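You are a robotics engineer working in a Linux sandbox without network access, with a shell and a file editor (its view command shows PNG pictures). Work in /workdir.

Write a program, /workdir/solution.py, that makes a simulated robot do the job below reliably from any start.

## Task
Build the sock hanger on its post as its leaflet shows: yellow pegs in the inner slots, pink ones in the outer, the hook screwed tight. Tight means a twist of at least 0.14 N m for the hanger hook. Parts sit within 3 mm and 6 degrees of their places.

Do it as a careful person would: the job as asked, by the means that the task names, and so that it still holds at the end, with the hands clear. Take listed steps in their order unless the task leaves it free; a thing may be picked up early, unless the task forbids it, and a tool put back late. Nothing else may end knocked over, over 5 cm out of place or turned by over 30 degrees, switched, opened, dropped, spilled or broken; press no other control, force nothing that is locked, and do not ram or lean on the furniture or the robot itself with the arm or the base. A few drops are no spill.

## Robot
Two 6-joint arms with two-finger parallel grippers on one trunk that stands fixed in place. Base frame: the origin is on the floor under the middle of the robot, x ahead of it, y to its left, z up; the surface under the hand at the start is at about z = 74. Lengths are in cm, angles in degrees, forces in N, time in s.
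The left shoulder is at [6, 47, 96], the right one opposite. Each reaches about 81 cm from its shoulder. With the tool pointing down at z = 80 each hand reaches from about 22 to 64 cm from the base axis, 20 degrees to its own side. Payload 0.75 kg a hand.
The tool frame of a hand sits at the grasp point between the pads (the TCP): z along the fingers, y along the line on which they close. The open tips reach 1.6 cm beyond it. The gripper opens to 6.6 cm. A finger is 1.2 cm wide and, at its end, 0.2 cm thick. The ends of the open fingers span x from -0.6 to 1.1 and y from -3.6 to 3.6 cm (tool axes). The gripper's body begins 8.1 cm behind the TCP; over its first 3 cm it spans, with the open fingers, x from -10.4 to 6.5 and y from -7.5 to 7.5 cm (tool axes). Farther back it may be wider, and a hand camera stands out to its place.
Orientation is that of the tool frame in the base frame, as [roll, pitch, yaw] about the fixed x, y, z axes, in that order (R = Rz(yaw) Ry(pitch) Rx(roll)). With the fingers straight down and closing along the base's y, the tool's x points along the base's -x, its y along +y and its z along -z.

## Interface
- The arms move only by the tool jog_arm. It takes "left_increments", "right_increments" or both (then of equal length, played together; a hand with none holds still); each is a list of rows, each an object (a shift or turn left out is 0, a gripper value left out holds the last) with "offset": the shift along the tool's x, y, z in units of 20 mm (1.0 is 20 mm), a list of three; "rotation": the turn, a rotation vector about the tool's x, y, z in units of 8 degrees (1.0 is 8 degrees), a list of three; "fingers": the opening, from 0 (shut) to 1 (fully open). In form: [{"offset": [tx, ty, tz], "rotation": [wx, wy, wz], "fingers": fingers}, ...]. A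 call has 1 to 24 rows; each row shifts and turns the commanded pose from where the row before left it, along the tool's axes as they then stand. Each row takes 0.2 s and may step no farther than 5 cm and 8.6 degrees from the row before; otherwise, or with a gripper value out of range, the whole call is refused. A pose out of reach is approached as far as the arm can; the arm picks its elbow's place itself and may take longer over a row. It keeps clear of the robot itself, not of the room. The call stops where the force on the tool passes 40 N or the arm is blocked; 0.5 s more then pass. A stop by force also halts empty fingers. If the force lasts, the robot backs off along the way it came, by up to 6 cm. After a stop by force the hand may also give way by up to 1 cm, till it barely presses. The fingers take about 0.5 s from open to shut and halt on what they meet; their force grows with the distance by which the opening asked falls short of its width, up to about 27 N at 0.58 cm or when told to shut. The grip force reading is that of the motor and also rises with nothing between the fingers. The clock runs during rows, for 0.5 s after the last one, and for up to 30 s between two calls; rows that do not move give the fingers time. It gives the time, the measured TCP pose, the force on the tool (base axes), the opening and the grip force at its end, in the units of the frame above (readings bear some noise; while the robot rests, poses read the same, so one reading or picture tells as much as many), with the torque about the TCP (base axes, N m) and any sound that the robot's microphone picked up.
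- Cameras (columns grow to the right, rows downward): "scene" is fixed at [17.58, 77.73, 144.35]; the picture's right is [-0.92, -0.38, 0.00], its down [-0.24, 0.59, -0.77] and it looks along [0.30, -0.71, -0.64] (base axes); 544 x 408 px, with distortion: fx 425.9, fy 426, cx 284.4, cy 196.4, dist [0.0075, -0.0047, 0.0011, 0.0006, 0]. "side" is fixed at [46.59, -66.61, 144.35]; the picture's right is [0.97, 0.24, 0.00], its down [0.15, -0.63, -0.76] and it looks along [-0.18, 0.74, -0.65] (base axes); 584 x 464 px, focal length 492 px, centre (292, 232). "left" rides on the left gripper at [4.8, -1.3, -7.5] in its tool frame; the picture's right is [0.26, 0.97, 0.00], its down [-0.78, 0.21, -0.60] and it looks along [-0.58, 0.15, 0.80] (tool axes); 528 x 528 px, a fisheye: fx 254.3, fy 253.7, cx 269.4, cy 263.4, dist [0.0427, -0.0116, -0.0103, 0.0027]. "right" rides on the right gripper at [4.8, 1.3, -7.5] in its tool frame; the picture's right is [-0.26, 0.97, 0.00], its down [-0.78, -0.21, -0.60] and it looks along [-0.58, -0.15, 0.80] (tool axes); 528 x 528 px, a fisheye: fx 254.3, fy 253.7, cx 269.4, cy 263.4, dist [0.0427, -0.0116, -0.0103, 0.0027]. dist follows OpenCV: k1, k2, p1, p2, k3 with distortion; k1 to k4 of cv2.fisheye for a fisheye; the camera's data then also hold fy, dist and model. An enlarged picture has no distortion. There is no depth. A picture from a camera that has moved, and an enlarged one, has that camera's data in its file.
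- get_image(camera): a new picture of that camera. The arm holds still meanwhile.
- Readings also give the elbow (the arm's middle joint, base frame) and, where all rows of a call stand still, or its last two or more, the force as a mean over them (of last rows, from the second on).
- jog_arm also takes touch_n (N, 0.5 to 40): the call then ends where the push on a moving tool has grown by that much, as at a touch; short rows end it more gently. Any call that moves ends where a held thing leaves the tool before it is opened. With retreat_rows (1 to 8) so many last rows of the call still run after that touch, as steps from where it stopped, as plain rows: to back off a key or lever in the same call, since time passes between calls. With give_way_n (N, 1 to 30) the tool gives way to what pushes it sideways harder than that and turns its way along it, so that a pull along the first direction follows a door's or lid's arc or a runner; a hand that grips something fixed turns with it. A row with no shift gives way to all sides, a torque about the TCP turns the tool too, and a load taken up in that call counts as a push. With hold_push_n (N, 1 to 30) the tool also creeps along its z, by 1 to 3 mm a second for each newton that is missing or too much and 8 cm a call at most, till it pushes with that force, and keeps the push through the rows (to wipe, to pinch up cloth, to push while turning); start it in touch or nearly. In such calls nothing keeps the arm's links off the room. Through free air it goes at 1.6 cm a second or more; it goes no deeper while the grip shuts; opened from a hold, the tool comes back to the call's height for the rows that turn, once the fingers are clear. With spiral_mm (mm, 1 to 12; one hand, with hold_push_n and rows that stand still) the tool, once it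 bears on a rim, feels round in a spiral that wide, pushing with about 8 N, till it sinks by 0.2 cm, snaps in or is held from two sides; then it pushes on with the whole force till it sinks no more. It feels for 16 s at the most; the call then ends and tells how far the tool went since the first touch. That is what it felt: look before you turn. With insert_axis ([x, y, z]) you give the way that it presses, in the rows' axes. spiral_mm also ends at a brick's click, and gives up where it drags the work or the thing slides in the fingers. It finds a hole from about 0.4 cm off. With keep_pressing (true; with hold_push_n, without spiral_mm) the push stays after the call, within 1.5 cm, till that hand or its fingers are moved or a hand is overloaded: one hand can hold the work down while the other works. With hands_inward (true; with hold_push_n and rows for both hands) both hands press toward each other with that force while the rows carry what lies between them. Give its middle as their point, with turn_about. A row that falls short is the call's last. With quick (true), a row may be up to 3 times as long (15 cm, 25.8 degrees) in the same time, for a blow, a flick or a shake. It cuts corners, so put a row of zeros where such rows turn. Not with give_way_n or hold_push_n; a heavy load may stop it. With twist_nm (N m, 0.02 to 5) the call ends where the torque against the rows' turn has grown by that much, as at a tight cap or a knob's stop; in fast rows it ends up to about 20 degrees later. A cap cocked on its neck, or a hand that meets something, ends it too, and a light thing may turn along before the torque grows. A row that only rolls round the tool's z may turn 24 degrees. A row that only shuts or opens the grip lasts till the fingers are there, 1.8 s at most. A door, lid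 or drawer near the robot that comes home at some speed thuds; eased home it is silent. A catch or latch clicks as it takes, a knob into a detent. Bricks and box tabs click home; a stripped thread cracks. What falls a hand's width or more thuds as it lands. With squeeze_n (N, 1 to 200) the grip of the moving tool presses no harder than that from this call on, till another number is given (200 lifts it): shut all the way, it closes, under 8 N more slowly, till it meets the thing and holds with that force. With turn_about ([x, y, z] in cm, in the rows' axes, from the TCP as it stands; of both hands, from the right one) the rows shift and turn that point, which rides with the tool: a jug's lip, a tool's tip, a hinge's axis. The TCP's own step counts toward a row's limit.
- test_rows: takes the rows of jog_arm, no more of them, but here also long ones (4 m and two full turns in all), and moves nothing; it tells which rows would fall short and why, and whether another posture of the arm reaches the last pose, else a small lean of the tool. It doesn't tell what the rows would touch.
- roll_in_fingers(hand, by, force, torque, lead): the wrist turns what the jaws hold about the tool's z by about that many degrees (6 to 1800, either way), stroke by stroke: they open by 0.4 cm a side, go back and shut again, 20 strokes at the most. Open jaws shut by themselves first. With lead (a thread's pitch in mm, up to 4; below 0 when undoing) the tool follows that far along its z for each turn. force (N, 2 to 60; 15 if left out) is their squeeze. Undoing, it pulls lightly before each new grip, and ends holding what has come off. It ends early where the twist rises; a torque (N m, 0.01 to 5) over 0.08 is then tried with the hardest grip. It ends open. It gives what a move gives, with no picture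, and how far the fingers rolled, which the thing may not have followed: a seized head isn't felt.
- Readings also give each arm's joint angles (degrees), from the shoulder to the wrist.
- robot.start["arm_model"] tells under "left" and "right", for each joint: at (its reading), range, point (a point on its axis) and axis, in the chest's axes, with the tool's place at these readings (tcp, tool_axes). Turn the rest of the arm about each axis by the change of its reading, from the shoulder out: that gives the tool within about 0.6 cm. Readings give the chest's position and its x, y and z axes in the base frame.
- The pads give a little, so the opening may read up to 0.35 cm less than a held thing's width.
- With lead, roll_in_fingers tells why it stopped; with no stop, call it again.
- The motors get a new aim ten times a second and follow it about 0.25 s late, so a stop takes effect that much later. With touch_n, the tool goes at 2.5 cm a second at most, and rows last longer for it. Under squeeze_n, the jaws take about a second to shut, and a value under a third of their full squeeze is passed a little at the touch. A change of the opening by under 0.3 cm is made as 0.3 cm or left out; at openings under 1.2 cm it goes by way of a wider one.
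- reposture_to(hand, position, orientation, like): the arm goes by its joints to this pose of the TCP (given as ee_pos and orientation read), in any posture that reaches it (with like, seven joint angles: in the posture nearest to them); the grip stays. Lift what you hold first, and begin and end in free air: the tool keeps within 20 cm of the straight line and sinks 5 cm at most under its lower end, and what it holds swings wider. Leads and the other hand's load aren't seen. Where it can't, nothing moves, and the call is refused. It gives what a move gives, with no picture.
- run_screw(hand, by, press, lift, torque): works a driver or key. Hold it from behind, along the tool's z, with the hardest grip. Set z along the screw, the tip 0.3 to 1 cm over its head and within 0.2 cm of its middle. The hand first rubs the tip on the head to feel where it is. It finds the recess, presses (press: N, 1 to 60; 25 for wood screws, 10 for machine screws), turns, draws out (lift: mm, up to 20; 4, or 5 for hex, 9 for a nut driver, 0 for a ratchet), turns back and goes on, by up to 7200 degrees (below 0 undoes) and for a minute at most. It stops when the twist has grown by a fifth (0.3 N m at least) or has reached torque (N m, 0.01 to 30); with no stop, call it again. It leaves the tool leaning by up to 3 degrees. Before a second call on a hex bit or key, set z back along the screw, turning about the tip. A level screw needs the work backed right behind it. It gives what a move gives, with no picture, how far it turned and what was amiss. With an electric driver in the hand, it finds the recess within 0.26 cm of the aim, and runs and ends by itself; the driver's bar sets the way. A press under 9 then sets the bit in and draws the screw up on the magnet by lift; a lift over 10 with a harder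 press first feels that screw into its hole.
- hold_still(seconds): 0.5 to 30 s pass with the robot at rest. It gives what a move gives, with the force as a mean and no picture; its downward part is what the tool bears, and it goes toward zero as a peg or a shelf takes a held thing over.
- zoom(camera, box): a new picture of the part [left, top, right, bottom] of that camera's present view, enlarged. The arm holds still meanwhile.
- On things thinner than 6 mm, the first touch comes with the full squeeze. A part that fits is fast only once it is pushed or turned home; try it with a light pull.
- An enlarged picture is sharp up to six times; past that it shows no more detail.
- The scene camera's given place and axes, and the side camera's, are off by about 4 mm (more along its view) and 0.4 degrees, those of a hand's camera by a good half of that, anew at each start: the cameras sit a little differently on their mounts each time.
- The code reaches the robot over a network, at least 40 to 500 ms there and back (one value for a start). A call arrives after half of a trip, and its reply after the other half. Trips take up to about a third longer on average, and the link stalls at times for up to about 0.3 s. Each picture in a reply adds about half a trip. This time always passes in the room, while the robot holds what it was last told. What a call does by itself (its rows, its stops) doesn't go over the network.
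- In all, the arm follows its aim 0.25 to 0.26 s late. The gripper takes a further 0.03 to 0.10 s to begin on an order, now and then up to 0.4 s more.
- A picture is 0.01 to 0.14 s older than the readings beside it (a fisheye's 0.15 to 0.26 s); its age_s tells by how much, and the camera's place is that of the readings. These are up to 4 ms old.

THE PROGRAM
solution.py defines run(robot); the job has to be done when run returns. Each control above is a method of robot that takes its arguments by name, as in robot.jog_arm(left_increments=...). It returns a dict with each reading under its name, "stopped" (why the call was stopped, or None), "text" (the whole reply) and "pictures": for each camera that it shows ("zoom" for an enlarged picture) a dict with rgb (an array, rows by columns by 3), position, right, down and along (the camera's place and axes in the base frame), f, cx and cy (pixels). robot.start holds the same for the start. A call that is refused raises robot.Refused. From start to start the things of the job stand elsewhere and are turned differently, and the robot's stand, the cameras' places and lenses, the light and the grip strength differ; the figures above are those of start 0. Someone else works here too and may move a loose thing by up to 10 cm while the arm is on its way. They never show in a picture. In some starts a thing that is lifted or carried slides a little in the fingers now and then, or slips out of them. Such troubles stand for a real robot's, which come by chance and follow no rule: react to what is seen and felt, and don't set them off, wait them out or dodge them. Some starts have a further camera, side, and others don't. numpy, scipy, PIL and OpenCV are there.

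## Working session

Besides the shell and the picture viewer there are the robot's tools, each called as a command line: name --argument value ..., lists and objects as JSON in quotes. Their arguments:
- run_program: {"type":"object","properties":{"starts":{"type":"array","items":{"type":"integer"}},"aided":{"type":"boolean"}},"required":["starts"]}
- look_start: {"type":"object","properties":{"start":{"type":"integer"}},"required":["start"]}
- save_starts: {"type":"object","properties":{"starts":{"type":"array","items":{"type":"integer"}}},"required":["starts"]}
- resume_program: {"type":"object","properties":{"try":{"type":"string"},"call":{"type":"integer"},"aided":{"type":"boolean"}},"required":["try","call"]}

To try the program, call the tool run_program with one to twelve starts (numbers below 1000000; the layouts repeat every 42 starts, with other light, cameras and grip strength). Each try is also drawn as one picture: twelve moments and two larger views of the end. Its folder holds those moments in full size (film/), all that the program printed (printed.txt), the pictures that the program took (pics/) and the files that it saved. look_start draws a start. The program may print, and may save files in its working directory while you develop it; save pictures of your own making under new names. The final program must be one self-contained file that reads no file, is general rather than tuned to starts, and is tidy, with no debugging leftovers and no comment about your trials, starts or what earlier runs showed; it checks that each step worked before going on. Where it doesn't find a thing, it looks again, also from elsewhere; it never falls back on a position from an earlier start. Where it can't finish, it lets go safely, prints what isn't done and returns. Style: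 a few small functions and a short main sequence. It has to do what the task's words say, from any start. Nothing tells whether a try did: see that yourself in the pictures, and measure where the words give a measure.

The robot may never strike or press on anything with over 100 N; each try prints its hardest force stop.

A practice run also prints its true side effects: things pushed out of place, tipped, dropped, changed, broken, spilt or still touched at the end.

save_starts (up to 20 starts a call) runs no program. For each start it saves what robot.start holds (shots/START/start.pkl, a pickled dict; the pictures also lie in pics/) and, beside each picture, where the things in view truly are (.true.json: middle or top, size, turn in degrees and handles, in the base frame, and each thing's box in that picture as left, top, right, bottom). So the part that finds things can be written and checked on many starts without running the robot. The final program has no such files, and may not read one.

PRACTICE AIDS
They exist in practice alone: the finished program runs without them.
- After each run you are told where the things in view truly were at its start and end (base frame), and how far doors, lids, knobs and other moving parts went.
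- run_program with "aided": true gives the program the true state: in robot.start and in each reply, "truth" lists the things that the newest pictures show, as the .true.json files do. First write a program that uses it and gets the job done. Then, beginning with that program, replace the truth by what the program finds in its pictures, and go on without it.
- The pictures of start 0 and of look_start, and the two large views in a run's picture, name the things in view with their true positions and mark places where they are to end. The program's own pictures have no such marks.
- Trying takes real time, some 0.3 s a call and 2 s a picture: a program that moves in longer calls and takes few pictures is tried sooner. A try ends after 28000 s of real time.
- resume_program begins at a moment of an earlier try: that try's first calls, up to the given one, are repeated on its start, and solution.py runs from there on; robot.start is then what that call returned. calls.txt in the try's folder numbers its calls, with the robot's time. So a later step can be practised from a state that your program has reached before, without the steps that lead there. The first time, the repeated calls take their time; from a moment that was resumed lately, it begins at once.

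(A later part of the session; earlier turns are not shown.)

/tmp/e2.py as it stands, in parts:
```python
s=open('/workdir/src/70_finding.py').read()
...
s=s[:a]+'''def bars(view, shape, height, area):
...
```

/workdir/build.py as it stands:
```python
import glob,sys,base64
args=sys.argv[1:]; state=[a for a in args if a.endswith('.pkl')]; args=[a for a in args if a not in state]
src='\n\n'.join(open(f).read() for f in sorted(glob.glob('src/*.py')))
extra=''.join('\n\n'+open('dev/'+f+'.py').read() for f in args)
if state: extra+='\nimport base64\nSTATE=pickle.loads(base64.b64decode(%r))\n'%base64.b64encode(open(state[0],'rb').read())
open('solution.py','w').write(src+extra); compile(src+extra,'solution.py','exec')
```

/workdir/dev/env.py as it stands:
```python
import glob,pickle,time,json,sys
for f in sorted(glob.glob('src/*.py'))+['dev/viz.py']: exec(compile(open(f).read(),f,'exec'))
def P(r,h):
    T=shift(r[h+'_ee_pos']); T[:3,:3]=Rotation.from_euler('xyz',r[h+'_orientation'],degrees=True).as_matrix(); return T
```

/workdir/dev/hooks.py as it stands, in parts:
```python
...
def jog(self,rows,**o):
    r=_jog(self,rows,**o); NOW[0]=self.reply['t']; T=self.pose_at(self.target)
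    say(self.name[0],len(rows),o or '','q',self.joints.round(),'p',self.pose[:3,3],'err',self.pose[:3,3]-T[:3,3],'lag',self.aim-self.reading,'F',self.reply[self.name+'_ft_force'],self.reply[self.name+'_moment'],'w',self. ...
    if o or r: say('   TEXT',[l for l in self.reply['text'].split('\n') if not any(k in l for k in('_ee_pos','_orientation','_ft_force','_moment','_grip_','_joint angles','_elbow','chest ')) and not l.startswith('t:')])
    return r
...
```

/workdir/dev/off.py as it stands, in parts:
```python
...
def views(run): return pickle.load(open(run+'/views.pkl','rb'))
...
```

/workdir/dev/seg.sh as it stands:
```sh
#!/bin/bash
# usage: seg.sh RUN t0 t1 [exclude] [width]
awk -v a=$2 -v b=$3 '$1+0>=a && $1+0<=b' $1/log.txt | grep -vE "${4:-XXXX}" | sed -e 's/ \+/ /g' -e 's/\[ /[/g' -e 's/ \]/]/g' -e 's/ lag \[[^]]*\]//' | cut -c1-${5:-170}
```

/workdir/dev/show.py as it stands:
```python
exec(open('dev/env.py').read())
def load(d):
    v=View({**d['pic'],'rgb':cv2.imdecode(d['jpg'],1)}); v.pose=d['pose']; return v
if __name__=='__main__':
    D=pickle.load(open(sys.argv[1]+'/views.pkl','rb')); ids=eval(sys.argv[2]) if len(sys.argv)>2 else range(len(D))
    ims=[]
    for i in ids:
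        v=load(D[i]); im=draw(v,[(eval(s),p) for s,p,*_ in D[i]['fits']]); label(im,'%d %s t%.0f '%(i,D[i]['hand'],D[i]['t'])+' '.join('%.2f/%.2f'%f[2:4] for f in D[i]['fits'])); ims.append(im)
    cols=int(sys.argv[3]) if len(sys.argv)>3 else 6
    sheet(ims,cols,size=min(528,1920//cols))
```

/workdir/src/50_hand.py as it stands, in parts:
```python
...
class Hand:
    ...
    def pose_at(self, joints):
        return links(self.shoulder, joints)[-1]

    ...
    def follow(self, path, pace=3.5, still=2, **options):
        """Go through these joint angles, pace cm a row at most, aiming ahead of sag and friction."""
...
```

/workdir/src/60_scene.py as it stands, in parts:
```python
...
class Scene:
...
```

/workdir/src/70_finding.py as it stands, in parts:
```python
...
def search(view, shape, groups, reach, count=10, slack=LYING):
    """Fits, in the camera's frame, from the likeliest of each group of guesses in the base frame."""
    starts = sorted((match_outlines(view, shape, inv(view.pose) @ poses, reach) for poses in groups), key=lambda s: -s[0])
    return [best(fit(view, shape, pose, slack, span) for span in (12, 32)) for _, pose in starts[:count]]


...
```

```bash
cd /workdir && dev/seg.sh runs/035_start63 1195 1262 "LOOK|locate ARM" 250 | cut -c1-190 | grep -v "^ *12[0-9.]* locate" | head -70
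```

```text
1195.3 r 6 q [5. 38. 73. 9. 68. -89.] p [57.07 -39.8 85.35] err [-0.2 0.09 0.04] F [0.7, -0.6, 1.5] [-0.06, 0.1, -0.01] w 2.96 
1196.5 r 3 q [5. 38. 73. 9. 68. -88.] p [57.11 -39.56 85.22] err [-0.16 0.33 -0.09] F [-3.4, -0.5, -0.5] [0.07, 0.01, 0.0] w 2.96 
1197.6 r 3 q [5. 38. 73. 8. 68. -88.] p [57.22 -39.68 85.25] err [-0.05 0.21 -0.06] F [-6.4, -0.2, -0.4] [0.04, -0.11, -0.02] w 2.96 
1198.8 r 3 q [5. 38. 73. 8. 68. -88.] p [57.32 -39.72 85.32] err [0.05 0.17 0.01] F [2.7, 0.3, 0.2] [0.04, 0.11, -0.02] w 2.96 
1198.8 locate PEGS['pink'] n 15 m 0.62 s 1.00 mid [57.34 -39.77 79.19] moved [0.01 0.07 -0.29] [-0.1 0.8 0.4] 
1200.3 r 4 q [6. 41. 72. 8. 67. -88.] p [57.49 -39.45 83.52] err [0.13 0.16 -0.01] F [-5.2, -0.9, 0.2] [0.04, -0.11, -0.04] w 2.96 
1201.5 r 3 q [6. 41. 72. 8. 67. -88.] p [57.48 -39.45 83.51] err [0.12 0.16 -0.02] F [2.4, -0.1, -0.8] [0.02, -0.07, 0.03] w 2.96 
1202.7 r 3 q [6. 41. 72. 8. 67. -88.] p [57.34 -39.47 83.45] err [-0.02 0.15 -0.08] F [4.2, 0.7, -1.5] [0.02, -0.11, 0.02] w 2.96 
1203.6 r 1 q [5. 41. 72. 8. 67. -88.] p [57.28 -39.52 83.4] err [-0.08 0.1 -0.13] F [7.5, 0.6, 0.2] [0.04, 0.09, -0.06] w 1.28 
1206.2 r 10 q [5. 36. 66. 7. 78. -87.] p [57.2 -39.6 90.53] err [-0.16 0.01 -0.51] F [1.1, 0.0, -2.4] [0.08, -0.07, -0.02] w 1.28 
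1206.2 STEP pick_up None cpu 0.9
1206.2 STEP choose PEGS['pink'] [57.2 -39.5 86.] | r tip[0.1 -0. 0.6] z[-0.1 -0. -1.] x[1. 0. -0.1] w1.4 | cost 4.1 seat [40.5 -13. 83.4] entry [0. 1. 0.] cpu 4.6
1214.7 r 15 q [36. 24. 75. 15. 79. -13.] p [41.81 -14.72 97.12] err [-0.28 -0.19 0.04] F [4.8, 3.5, 0.3] [0.0, -0.04, 0.01] w 1.28 
1214.7 YAW True -0.9 true -1.0 hub -1.0
1217.5 r 7 q [37. 25. 79. 15. 75. -12.] p [41.01 -13.98 94.28] err [-0.23 -0.11 0.15] F [0.8, -0.1, 1.4] [-0.05, 0.13, 0.03] w 1.28 
1218.6 r 3 q [37. 25. 79. 15. 75. -12.] p [40.95 -13.92 93.83] err [-0.28 -0.05 -0.29] F [-3.7, -2.7, -0.1] [-0.1, 0.05, 0.02] w 1.28 
1218.6 YAW True -0.9 true -1.0 hub -1.0
1218.6 FIT past [-0.58] h 0.18 rot [-10.8 -0.7 -0.3] F [-3.7, -2.7, -0.1] goal [40.21 -13.06 85.73] [-1.5 0.9 -0.9]
1220.5 r 3 q [36. 25. 79. 17. 76. -14.] p [41.15 -14.36 94.03] err [-0.26 -0.12 -0.27] F [-0.6, 1.3, 0.4] [-0.03, -0.11, -0.04] w 1.28 
1221.6 r 3 q [36. 25. 78. 17. 76. -14.] p [41.21 -14.26 94.18] err [-0.21 -0.02 -0.12] F [-3.6, -2.1, -0.4] [0.02, -0.11, -0.04] w 1.28 
1221.6 YAW True -1.1 true -1.0 hub -1.0
1221.6 FIT past [-0.45] h 0.80 rot [-15.2 -0.2 0.3] F [-3.6, -2.1, -0.4] goal [40.22 -13.02 85.51] [0.6 0.8 -1.1]
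1224.1 r 6 q [37. 26. 80. 15. 73. -13.] p [41.15 -14.17 92.42] err [-0.08 -0.2 -0.22] F [-0.2, -0.7, 1.7] [-0.01, 0.09, 0.02] w 1.28 
1225.6 r 5 q [37. 26. 80. 15. 73. -14.] p [41.3 -14.53 92.34] err [-0.32 -0.17 -0.3] F [-1.9, -1.4, 0.6] [0.0, 0.02, 0.02] w 1.28 
1225.6 YAW True -0.0 true 0.0 hub 0.0
1225.6 FIT past [-0.15] h -0.73 rot [-9.3 -4.1 -1.] F [-1.9, -1.4, 0.6] goal [40.14 -13.46 85.14] [-3.4 3.3 -0.]
1230.3 r 17 q [42. 22. 87. 6. 64. -7.] p [40.18 -14.11 92.08] err [-0.1 -0.14 0.41] F [5.0, 3.4, 3.9] [-0.01, 0.1, -0.02] w 1.28 
1230.3 YAW True -0.3 true 0.0 hub 0.0
1230.3 FIT past [0.09] h -0.51 rot [-4.4 -1.1 -0.3] F [5.0, 3.4, 3.9] goal [40.04 -13.42 84.5] [0.9 4.8 -0.3]
1230.3 STEP enter True cpu 2.4
1233.0 r 7 q [44. 21. 91. 1. 59. -3.] p [39.8 -13.67 91.43] err [0.09 -0.06 1.27] F [0.7, 0.2, 10.0] [-0.27, 0.26, 0.01] w 1.28 
1233.0 YAW True -0.4 true 0.0 hub 0.0
1233.0 FIT past [0.16] h -0.51 rot [1.1 -4.2 -0.1] F [0.7, 0.2, 10.0] goal [39.92 -13.48 83.91] [-0.5 7.1 -0.4]
1235.2 r 5 q [44. 17. 98. 3. 49. -5.] p [39.76 -13.72 91.01] err [0.23 0.19 1.9] F [1.2, 0.3, 12.0] [-0.31, 0.13, 0.01] w 1.28 
1235.2 YAW True -0.8 true 0.0 hub 0.0
1235.2 FIT past [0.08] h -0.52 rot [-1.6 -6.6 0.4] F [1.2, 0.3, 12.0] goal [39.88 -13.5 83.51] [1.6 8.3 -0.8]
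1237.5 r 5 q [45. 13. 107. -0. 34. -2.] p [39.63 -13.6 90.66] err [0.47 0.38 2.43] F [0.3, -0.5, 16.1] [-0.22, 0.24, 0.01] w 1.28 
1237.5 YAW True -0.5 true -1.0 hub 0.0
1237.5 FIT past [0.12] h -0.62 rot [0.7 -2.3 0.2] F [0.3, -0.5, 16.1] goal [40. -13.32 83.42] [0.1 1.9 -0.5]
1237.5 STEP push None cpu 1.9
1237.5 YAW True -0.5 true -1.0 hub 0.0
1240.2 r 4 q [45. 13. 107. -2. 34. 2.] p [39.54 -13.51 90.57] err [0.72 0.1 2.34] F [2.2, -1.4, 13.3] [-0.13, -0.01, -0.04] w 1.28 
1240.2 YAW True -1.0 true -1.0 hub -1.0
1242.0 r 4 q [46. 14. 107. -4. 34. 5.] p [39.39 -13.39 90.42] err [0.82 -0.05 2.19] F [0.6, -1.9, 13.9] [-0.08, -0.13, 0.04] w 1.28 
1242.0 YAW True -1.8 true -2.0 hub -1.0
1243.6 r 3 q [46. 14. 107. -5. 34. 6.] p [39.25 -13.27 90.27] err [0.78 -0.05 2.04] F [1.7, -2.1, 12.6] [-0.05, -0.17, 0.02] w 1.28 
1243.6 YAW True -2.3 true -2.0 hub -1.0
1243.6 YAW True -2.6 true -2.0 hub -1.0
1246.4 r 7 q [45. 14. 107. 1. 33. -4.] p [39.21 -13.3 90.1] err [-0.14 0.87 1.87] F [0.8, 3.5, 8.2] [0.09, -0.05, -0.03] w 1.28 
1246.4 YAW True -2.0 true -2.0 hub 0.0
1248.5 r 6 q [43. 15. 107. 6. 34. -13.] p [39.6 -13.72 89.72] err [-0.59 1.23 1.49] F [-2.5, 2.8, 6.7] [0.34, -0.11, -0.02] w 1.28 
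1248.5 YAW False -2.0 true 0.0 hub 0.0
1248.5 YAW True 0.8 true 1.0 hub 0.0
1250.5 r 3 q [43. 15. 107. 5. 34. -12.] p [39.87 -14.18 89.41] err [-0.16 0.63 1.19] F [2.0, 2.6, 5.9] [0.1, 0.12, -0.03] w 1.28 
1250.5 YAW True 1.9 true 2.0 hub 0.0
1252.2 r 4 q [43. 15. 107. 3. 34. -8.] p [39.76 -14.33 89.23] err [0.1 0.14 1.] F [3.3, 1.8, 2.3] [0.04, 0.02, 0.01] w 1.28 
1252.2 YAW True 1.8 true 2.0 hub 0.0
1254.1 r 4 q [44. 15. 108. 1. 34. -4.] p [39.39 -14.25 89.03] err [0.06 -0.11 0.8] F [2.4, 1.9, 0.4] [0.12, -0.1, -0.03] w 1.28 
1254.1 YAW True 0.8 true 1.0 hub 0.0
1255.7 r 3 q [45. 15. 108. -0. 34. -2.] p [39.11 -14.09 88.89] err [-0.07 -0.09 0.66] F [1.0, 1.9, 0.0] [-0.01, 0.07, -0.01] w 1.28 
1255.7 STEP straighten None cpu 3.9
1256.4 r 1 q [45. 14. 108. -0. 34. -2.] p [38.91 -14.26 88.88] err [-0.2 -0.17 -0.01] F [4.4, 3.4, -1.1] [-0.03, 0.04, -0.03] w 1.28 
1257.4 r 1 q [45. 14. 109. 0. 34. -3.] p [38.77 -14.19 88.86] err [-0.34 -0.09 -0.03] F [3.2, 4.4, -1.5] [-0.04, -0.02, 0.04] w 2.98 
1259.5 r 8 q [45. 6. 110. 1. 41. -3.] p [37.11 -15.79 93.53] err [-0.26 -0.18 0.08] F [2.5, 3.8, -1.1] [0.04, -0.11, -0.01] w 2.98 
1259.5 YAW True -0.0 true 1.0 hub -1.0
```

```bash
cd /workdir && python dev/show.py runs/035_start63 "(257,258,259,260,261,262,263,264)" 4; python - <<'EOF'
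import pickle
D=pickle.load(open('/workdir/runs/035_start63/views.pkl','rb'))
for i in range(254,270,2):
    d=D[i]; print(i,d['t'],[(t['name'][:4],t['centre'],t['yaw'],t['tilt']) for t in d['truth'] if t['name'] in('pink peg','hanger arm') and abs(t['centre'][0]-42)<4 and abs(t['centre'][1]+11.5)<4])
EOF
```

```text
254 1214.7 [('hang', [44.0, -9.8, 84.0], -136.0, 0), ('pink', [41.0, -14.5, 92.9], -133.0, 13)]
256 1218.6 [('hang', [44.0, -9.8, 84.0], -136.0, 0), ('pink', [40.1, -13.8, 89.6], -134.0, 14)]
258 1221.6 [('hang', [44.0, -9.8, 84.0], -136.0, 0), ('pink', [40.3, -14.0, 90.0], -133.0, 16)]
260 1225.6 [('hang', [44.0, -10.0, 83.5], -135.0, 4), ('pink', [40.4, -14.4, 88.1], -133.0, 14)]
262 1230.3 [('hang', [43.9, -10.0, 83.3], -135.0, 6), ('pink', [40.0, -14.2, 87.7], -134.0, 4)]
264 1233.0 [('hang', [43.9, -10.1, 83.0], -135.0, 8), ('pink', [39.8, -14.0, 87.1], -134.0, 1)]
266 1235.2 [('hang', [43.8, -10.1, 82.8], -135.0, 10), ('pink', [39.8, -14.0, 86.8], -133.0, 2)]
268 1237.5 [('hang', [43.8, -10.1, 82.7], -136.0, 11), ('pink', [39.8, -13.9, 86.5], -134.0, 4)]
```

View /workdir/a.png

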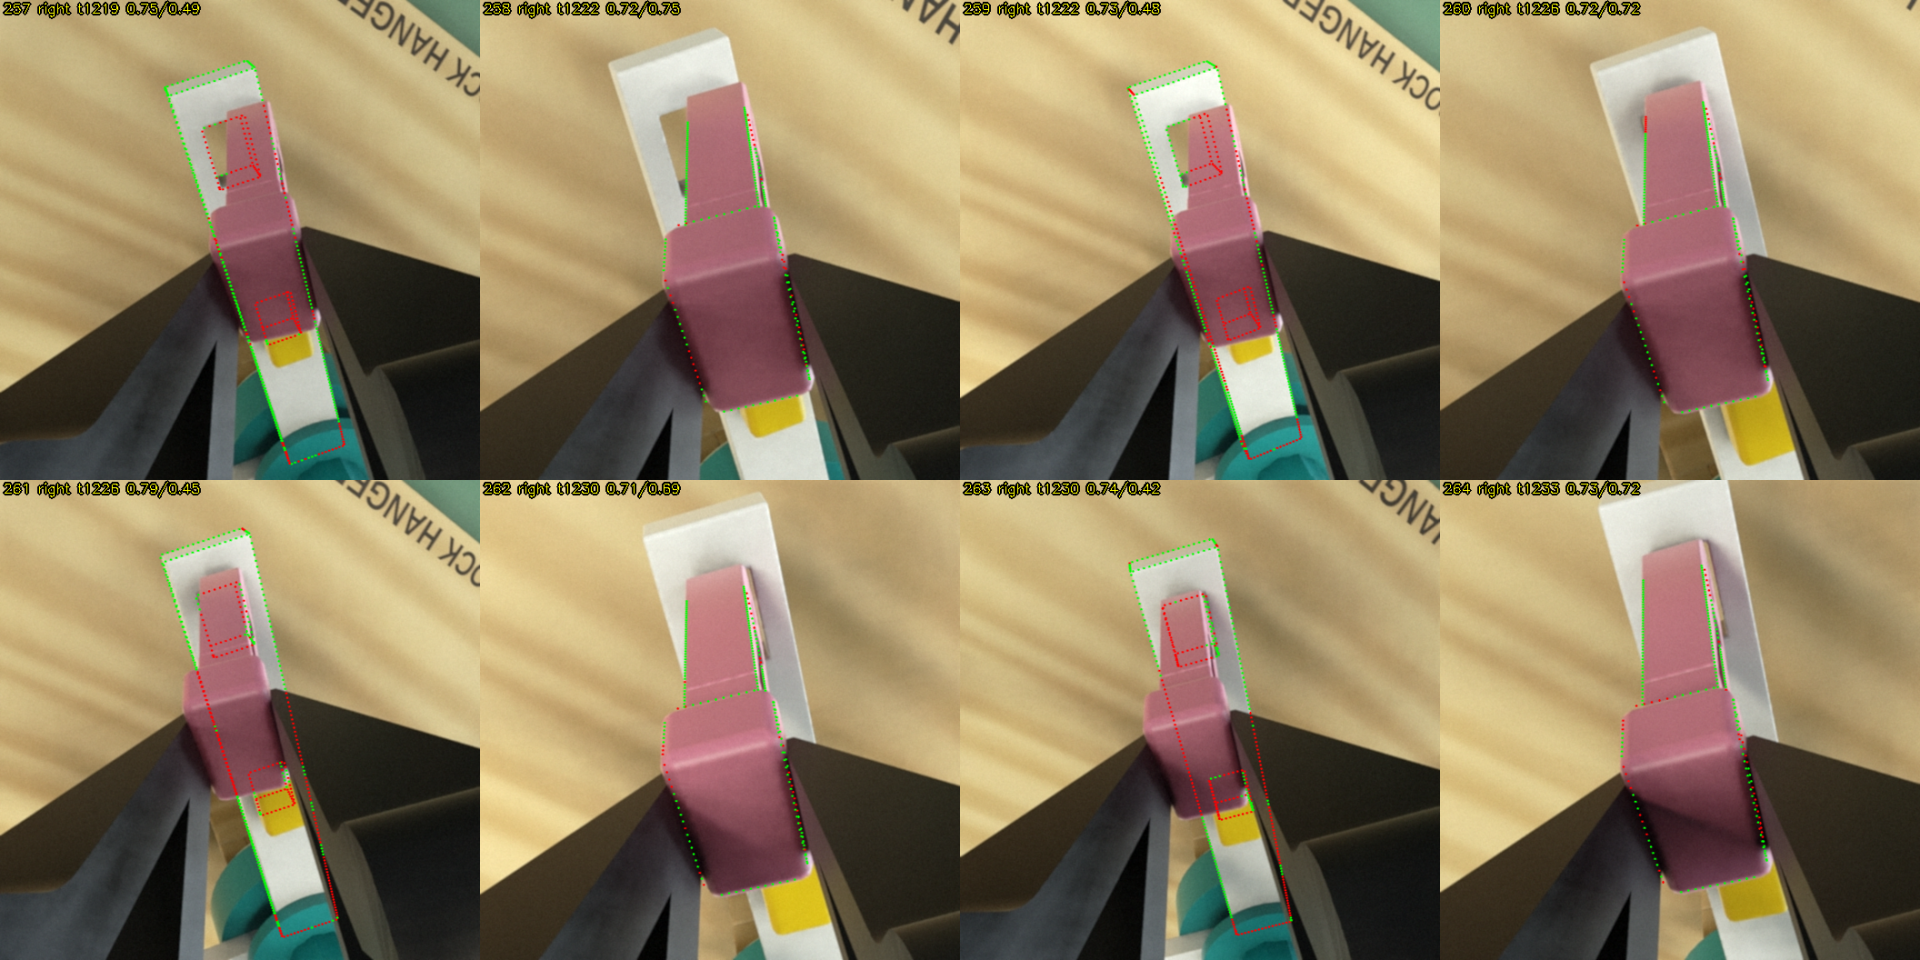

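```bash
cd /workdir && cat > dev/w9.py <<'EOF'
import re,glob,sys,numpy as np
A=lambda s:np.array(s.replace(',',' ').split(),float)
out={}
for r in sys.argv[1:]:
  for f in sorted(glob.glob(r+'/log.txt')):
    fits=[]; kind=None; err=None
    for l in open(f):
        if m:=re.search(r'STEP choose (\S+) \[',l): kind=m[1].replace("PEGS['",'')[0].upper()
        if m:=re.search(r' err \[([^\]]*)\]',l): err=A(m[1])
        if m:=re.search(r'([\d.]+) FIT past \[([^\]]*)\] h (\S+) rot \[([^\]]*)\] F \[([^\]]*)\] goal \[([^\]]*)\] \[([^\]]*)\]',l): fits.append((float(m[1]),A(m[2]),float(m[3]),A(m[5]),A(m[6]),A(m[7]),err))
        if m:=re.search(r'STEP (enter|push) (\w+)',l):
            if m[1]=='enter':
                free=[x for x in fits if x[2]>0.15] or fits[:1]; z0=free[-1][4][2]; out.setdefault(kind,[]).append([f.split('/')[1][:3]+':'+f.split('/')[1][9:],fits[0][0],m[2],[x for x in fits if x[0]>free[-1][0]],z0,[]])
            else: out[kind][-1][5]=fits
            fits=[]
if __name__=='__main__':
  for kind,rows in out.items():
    ok=[r for r in rows if r[2]=='True']
    print(kind,len(rows),len(ok),'draws',np.bincount([len(r[3])-1 for r in ok if r[3]]))
    P=lambda v:np.percentile(v,[0,5,25,50,75,95,100]).round(2)
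    print('  h upright',P([r[3][-1][2] for r in ok]),'sink',P([r[4]-r[3][-1][4][2] for r in ok]))
    print('  h last draw',P([r[3][-2][2] for r in ok if len(r[3])>1]),'past',P([r[3][-2][1].min() for r in ok if len(r[3])>1]))
    print('  h pushed',P([r[5][-1][2] for r in ok if r[5]]),'sink',P([r[4]-r[5][-1][4][2] for r in ok if r[5]]),'n',np.bincount([len(r[5]) for r in ok]))
    print('  odd',[(r[0],r[1],r[2][0],[x[2] for x in r[3]],[x[2] for x in r[5]]) for r in rows if r[2]!='True' or r[3][-1][2]>-0.95][:12])
EOF
python dev/w9.py 'runs/034*'; python dev/w9.py 'runs/035*'
```

```text
A 46 38 draws [ 0 16 15  7]
  h upright [-2.   -1.92 -1.67 -1.56 -1.42 -1.3  -1.06] sink [-0.11 -0.11 -0.06 -0.02  0.02  0.15  0.22]
  h last draw [-0.91 -0.71 -0.63 -0.56 -0.52 -0.36 -0.32] past [-0.3  -0.18 -0.11 -0.1  -0.07 -0.02  0.04]
  h pushed [-2.09 -2.04 -2.01 -1.98 -1.94 -1.87 -1.65] sink [-0.09 -0.08 -0.02  0.02  0.07  0.14  0.18] n [ 0 36  0  2]
  odd [('034:10', 554.4, 'F', [-0.14, -0.09], []), ('034:24', 416.4, 'F', [-0.71, -0.68, -0.43, -0.12], []), ('034:24', 510.2, 'F', [-0.73, -0.23, -0.1], []), ('034:24', 598.8, 'F', [-0.71, -0.24, -0.07], []), ('034:8', 761.3, 'F', [-0.01, -0.03], []), ('034:8', 782.8, 'F', [-0.22, -0.07, -0.03], []), ('034:8', 800.4, 'F', [-0.44, -0.14], []), ('034:8', 832.3, 'F', [-0.06], [])]
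H 8 8 draws [0 7 1]
  h upright [-1.11 -1.1  -1.07 -0.96 -0.94 -0.91 -0.91] sink [-0.14 -0.12 -0.05 -0.04 -0.02  0.05  0.07]
  h last draw [-0.75 -0.75 -0.71 -0.66 -0.62 -0.5  -0.44] past [0.03 0.05 0.08 0.09 0.12 0.14 0.15]
  h pushed [-1.08 -1.07 -1.04 -0.97 -0.93 -0.88 -0.85] sink [-0.16 -0.14 -0.09 -0.06 -0.04  0.03  0.06] n [0 8]
  odd [('034:17', 655.8, 'T', [-0.62, -0.91], [-0.93]), ('034:24', 990.0, 'T', [-0.61, -0.92], [-0.85]), ('034:26', 747.9, 'T', [-0.63, -0.94], [-0.93]), ('034:40', 924.9, 'T', [-0.44, -0.94], [-0.93])]
Y 31 31 draws [ 0 14  6 11]
  h upright [-1.95 -1.88 -1.63 -1.35 -1.12 -0.9  -0.81] sink [-0.19 -0.05  0.02  0.06  0.14  0.41  0.6 ]
  h last draw [-1.13 -0.94 -0.82 -0.71 -0.52 -0.31 -0.17] past [-0.37 -0.26 -0.14 -0.1   0.    0.12  0.18]
  h pushed [-2.9  -2.8  -2.51 -2.32 -2.13 -1.9  -1.89] sink [-0.13 -0.08 -0.03  0.04  0.17  0.55  0.62] n [ 0 29  2]
  odd [('034:10', 1053.2, 'T', [-0.25, -0.81], [-1.44, -1.89]), ('034:24', 1359.1, 'T', [-0.52, -0.93], [-2.17]), ('034:26', 1107.8, 'T', [-0.93, -0.94], [-2.26]), ('034:40', 1193.2, 'T', [-0.59, -0.49, -0.69, -0.92], [-1.89]), ('034:8', 1274.0, 'T', [-0.73, -0.53, -0.88], [-1.97])]
P 24 24 draws [ 0 17  3  4]
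  h upright [-2.15 -2.12 -1.79 -1.53 -1.22 -0.78 -0.6 ] sink [-0.1   0.    0.02  0.08  0.28  0.5   0.63]
  h last draw [-1.25 -1.01 -0.92 -0.76 -0.63 -0.43 -0.36] past [-0.27 -0.16 -0.09 -0.02  0.07  0.25  0.34]
  h pushed [-3.68 -2.98 -2.53 -2.38 -2.2  -2.05 -1.87] sink [-0.08 -0.03 -0.    0.02  0.3   0.71  0.84] n [ 0 23  1]
  odd [('034:24', 1797.9, 'T', [-0.5, -0.36, -0.6], [-2.36]), ('034:8', 1535.5, 'T', [-0.99, -0.86, -0.75, -0.74], [-2.42])]
A 16 16 draws [0 7 8 1]
  h upright [-2.02 -1.94 -1.86 -1.79 -1.72 -1.5  -0.99] sink [-0.08 -0.07 -0.02  0.03  0.06  0.16  0.17]
  h last draw [-0.71 -0.68 -0.64 -0.6  -0.55 -0.48 -0.37] past [-0.23 -0.22 -0.17 -0.1  -0.07 -0.02  0.01]
  h pushed [-2.08 -2.06 -2.01 -1.98 -1.95 -1.9  -1.89] sink [-0.09 -0.08 -0.03  0.05  0.09  0.17  0.21] n [ 0 16]
  odd []
H 3 3 draws [0 3]
  h upright [-1.09 -1.08 -1.04 -0.98 -0.96 -0.94 -0.94] sink [-0.04 -0.04 -0.03 -0.02  0.02  0.04  0.05]
  h last draw [-0.65 -0.65 -0.64 -0.63 -0.6  -0.57 -0.56] past [0.02 0.02 0.02 0.02 0.06 0.1  0.11]
  h pushed [-1.01 -1.01 -0.99 -0.97 -0.94 -0.92 -0.92] sink [-0.41 -0.37 -0.21 -0.01  0.02  0.04  0.04] n [0 3]
  odd [('035:59', 568.7, 'T', [-0.56, -0.94], [-0.92])]
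Y 12 12 draws [ 0 10  2]
  h upright [-2.22 -2.01 -1.68 -1.5  -1.28 -1.07 -1.05] sink [-0.02 -0.02  0.01  0.04  0.12  0.63  0.77]
  h last draw [-1.24 -1.18 -0.94 -0.74 -0.68 -0.58 -0.53] past [-0.29 -0.29 -0.22 -0.11  0.03  0.09  0.13]
  h pushed [-2.86 -2.78 -2.68 -2.36 -2.12 -1.97 -1.85] sink [-0.03 -0.03 -0.    0.02  0.29  0.61  0.75] n [ 0 12]
  odd []
P 14 13 draws [ 0 13]
  h upright [-1.82 -1.79 -1.76 -1.65 -1.5  -0.88 -0.51] sink [-0.04 -0.02  0.    0.01  0.2   0.82  1.01]
  h last draw [-1.46 -1.35 -1.12 -0.82 -0.69 -0.48 -0.4 ] past [-0.29 -0.22 -0.13 -0.08 -0.03  0.28  0.3 ]
  h pushed [-3.96 -3.55 -2.78 -2.6  -2.55 -1.65 -0.62] sink [-0.72 -0.33 -0.01  0.    0.03  1.51  2.09] n [ 0 11  1  1]
  odd [('035:63', 1218.6, 'T', [-0.73, -0.51], [-0.51, -0.52, -0.62]), ('035:63', 1656.3, 'T', [], [])]
```

```bash
cd /workdir && grep -n " 103[3-8]\.[0-9] s" runs/035_start63/calls.txt; cat > solution.py <<'EOF'
def run(robot):
    def show(r): print([l for l in r['text'].split('\n') if not any(k in l for k in('right_','_ft_force','_moment','_grip_','_elbow','chest ','mean force'))], r['stopped'], [k for k in r if not k.startswith(('left','right'))])
    show(robot.start)
    show(robot.jog_arm(left_increments=[{'offset':[0,0,0.5]},{},{}]))
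    show(robot.jog_arm(left_increments=[{'offset':[0,0,-0.5]},{},{}]))
EOF
```

```text
623:623 1033.7 s jog_arm
624:624 1034.9 s jog_arm
625:625 1035.8 s jog_arm
626:626 1037.0 s jog_arm
627:627 1038.7 s jog_arm
```

```bash
cd /workdir && cat > dev/x20.py <<'EOF'
def run(robot):
    scene=Scene(robot); h=scene.hands[0]
    def show(tag):
        r=h.reply; print(tag,'q',h.reading.round(1),'aim',h.aim.round(1),'dp',(h.pose_at(h.reading)-h.pose_at(h.aim))[:3,3].round(2),[l for l in r['text'].split('\n') if not any(k in l for k in('right_','left_','chest ','joints allow','t: '))], r['stopped'])
    for q in ([-20,-18,100,0,95,0],[-5,40,30,0,20,0],[-5,66,20,0,-20,0]): h.follow([np.array(q,float)]); show('go')
    for q in ([-5,69,20,0,-20,0],[-5,69.8,20,0,-20,0],[-5,70.5,20,0,-20,0],[-5,72,20,0,-20,0],[-5,60,20,0,-20,0],[-5,60,15,0,-20,0],[-5,60,12.5,0,-20,0],[-5,60,30,0,-20,0]): h.follow([np.array(q,float)]); show(q[1:3])
    h.follow([np.array([-5,60,14,0,-20,0.])])
    for d in (0.1,0.2,0.5,-0.8): h.jog([{'offset':[0,0,d]},{},{}]); show(d)
EOF
python build.py x20
```

```text
(no output)
```

run_program --starts '[1]' --aided true

```text
start 1: the program ran to its end; ended at 27 s after 16 calls; force stops 0; side effects: none; picture: runs/037_start1/film.png
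truly, at the start (base frame, cm): hanger arm middle [56.5, 20.1, 75.5], turned -54.0 degrees; hanger arm middle [60.1, 42.0, 75.5], turned -94.0 degrees; hanger arm middle [39.9, 50.0, 76.4], turned -106.0 degrees; hanger arm middle [34.3, 18.3, 75.5], turned -128.0 degrees; yellow peg middle [52.7, -10.0, 79.0], turned -90.0 degrees; yellow peg middle [52.7, -20.0, 79.0], turned -90.0 degrees; yellow peg middle [44.7, -25.0, 79.0], turned -90.0 degrees; yellow peg middle [44.7, -15.0, 79.0], turned -90.0 degrees; pink peg middle [52.7, -15.0, 79.0], turned -90.0 degrees; pink peg middle [52.7, -25.0, 79.0], turned -90.0 degrees; pink peg middle [44.7, -10.0, 79.0], turned -90.0 degrees; pink peg middle [44.7, -20.0, 79.0], turned -90.0 degrees; hanger hook middle [30.3, -12.9, 77.5], turned 114.0 degrees; hanger hub middle [45.2, 11.0, 83.4], turned -45.0 degrees; sock hanger board middle [45.7, 11.0, 77.8], turned -90.0 degrees
truly, at the end (base frame, cm): hanger arm middle [56.5, 20.1, 75.5], turned -54.0 degrees; hanger arm middle [60.1, 42.0, 75.5], turned -94.0 degrees; hanger arm middle [39.9, 50.0, 76.4], turned -106.0 degrees; hanger arm middle [34.3, 18.3, 75.5], turned -128.0 degrees; yellow peg middle [52.7, -10.0, 79.0], turned -90.0 degrees; yellow peg middle [52.7, -20.0, 79.0], turned -90.0 degrees; yellow peg middle [44.7, -25.0, 79.0], turned -90.0 degrees; yellow peg middle [44.7, -15.0, 79.0], turned -90.0 degrees; pink peg middle [52.7, -15.0, 79.0], turned -90.0 degrees; pink peg middle [52.7, -25.0, 79.0], turned -90.0 degrees; pink peg middle [44.7, -10.0, 79.0], turned -90.0 degrees; pink peg middle [44.7, -20.0, 79.0], turned -90.0 degrees; hanger hook middle [30.3, -12.9, 77.5], turned 114.0 degrees; hanger hub middle [45.2, 11.0, 83.4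], turned -45.0 degrees; sock hanger board middle [45.7, 11.0, 77.8], turned -90.0 degrees
go q [-19.5 -18.7 100.3  -0.5  94.4   0.5] aim [-1.990e+01 -1.900e+01  1.002e+02  1.000e-01  9.520e+01  2.000e-01] dp [ 0.32 -0.13 -0.17] [] None
go q [-4.6 39.9 31.1 -0.6 19.2 -0.2] aim [-4.9 40.4 29.4  0.1 19.7  0.2] dp [ 0.05  0.26 -0.58] [] None
go q [ -4.7  65.7  21.7  -0.4 -20.6  -0.1] aim [ -4.9  66.4  19.5   0.1 -20.3   0.2] dp [ 0.15  0.24 -0.78] [] None
[69, 20] q [ -4.9  70.1  19.3  -1.3 -19.6   0.8] aim [ -4.9  69.5  19.5   0.1 -20.3   0.2] dp [ 0.22  0.17 -1.02] [] None
[69.8, 20] q [ -5.   70.1  20.5  -2.3 -20.1   1.4] aim [ -4.9  70.3  19.5   0.1 -20.3   0.2] dp [ 0.13  0.16 -0.75] [] None
[70.5, 20] q [ -4.9  70.5  21.   -0.7 -20.6   0.1] aim [ -4.9  70.9  19.5   0.1 -20.3   0.2] dp [ 0.04 -0.   -0.52] [] None
[72, 20] q [ -4.9  70.3  21.2  -0.7 -20.7   0.1] aim [ -4.9  72.5  19.5   0.1 -20.3   0.2] dp [-0.22  0.02  1.53] ['left hand out of reach, approached as far as the arm can: row 1 (row 1: joint 2 at its end (1 is at the shoulder); short by 2.3 cm and 1.0 degrees)'] None
[60, 20] q [ -4.9  55.9  26.2  -1.  -23.    0.2] aim [ -4.9  59.   19.5   0.1 -20.3   0.2] dp [-0.07  0.12 -0.68] [] None
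[60, 15] q [ -4.9  55.3  22.2  -1.6 -23.7   0.9] aim [ -4.9  59.   14.4   0.1 -20.3   0.2] dp [-0.01  0.24 -0.46] [] None
[60, 12.5] q [ -4.9  54.7  21.   -1.3 -24.    0.7] aim [ -4.9  59.   11.9   0.1 -20.3   0.2] dp [ 0.09  0.19 -0.51] [] None
[60, 30] q [ -4.9  56.1  32.6  -1.3 -21.6   0.7] aim [ -4.9  59.   30.2   0.1 -20.3   0.2] dp [-0.78  0.24  2.29] [] None
0.1 q [ -4.8  56.8  14.9  -0.6 -20.4  -0.1] aim [ -4.9  59.   13.4   0.1 -20.3   0.2] dp [-0.67  0.24  1.62] [] None
0.2 q [ -4.8  56.6  15.3  -0.5 -20.6  -0.1] aim [ -4.9  59.   13.4   0.1 -20.3   0.2] dp [-0.68  0.25  1.63] ['left hand out of reach, approached as far as the arm can: row 1 (row 1: the arm is stretched; short by 0.5 cm and 0.0 degrees)'] None
0.5 q [ -4.8  56.7  15.1  -0.8 -20.5   0.3] aim [ -4.9  59.   13.4   0.1 -20.3   0.2] dp [-0.68  0.25  1.64] ['left hand out of reach, approached as far as the arm can: row 1 (row 1: the arm is stretched; short by 1.0 cm and 0.0 degrees)'] None
-0.8 q [ -4.8  47.6  37.5  -0.7 -32.2   0.2] aim [ -4.9  59.   13.4   0.1 -20.3   0.2] dp [-1.15  0.29 -1.19] [] None
```

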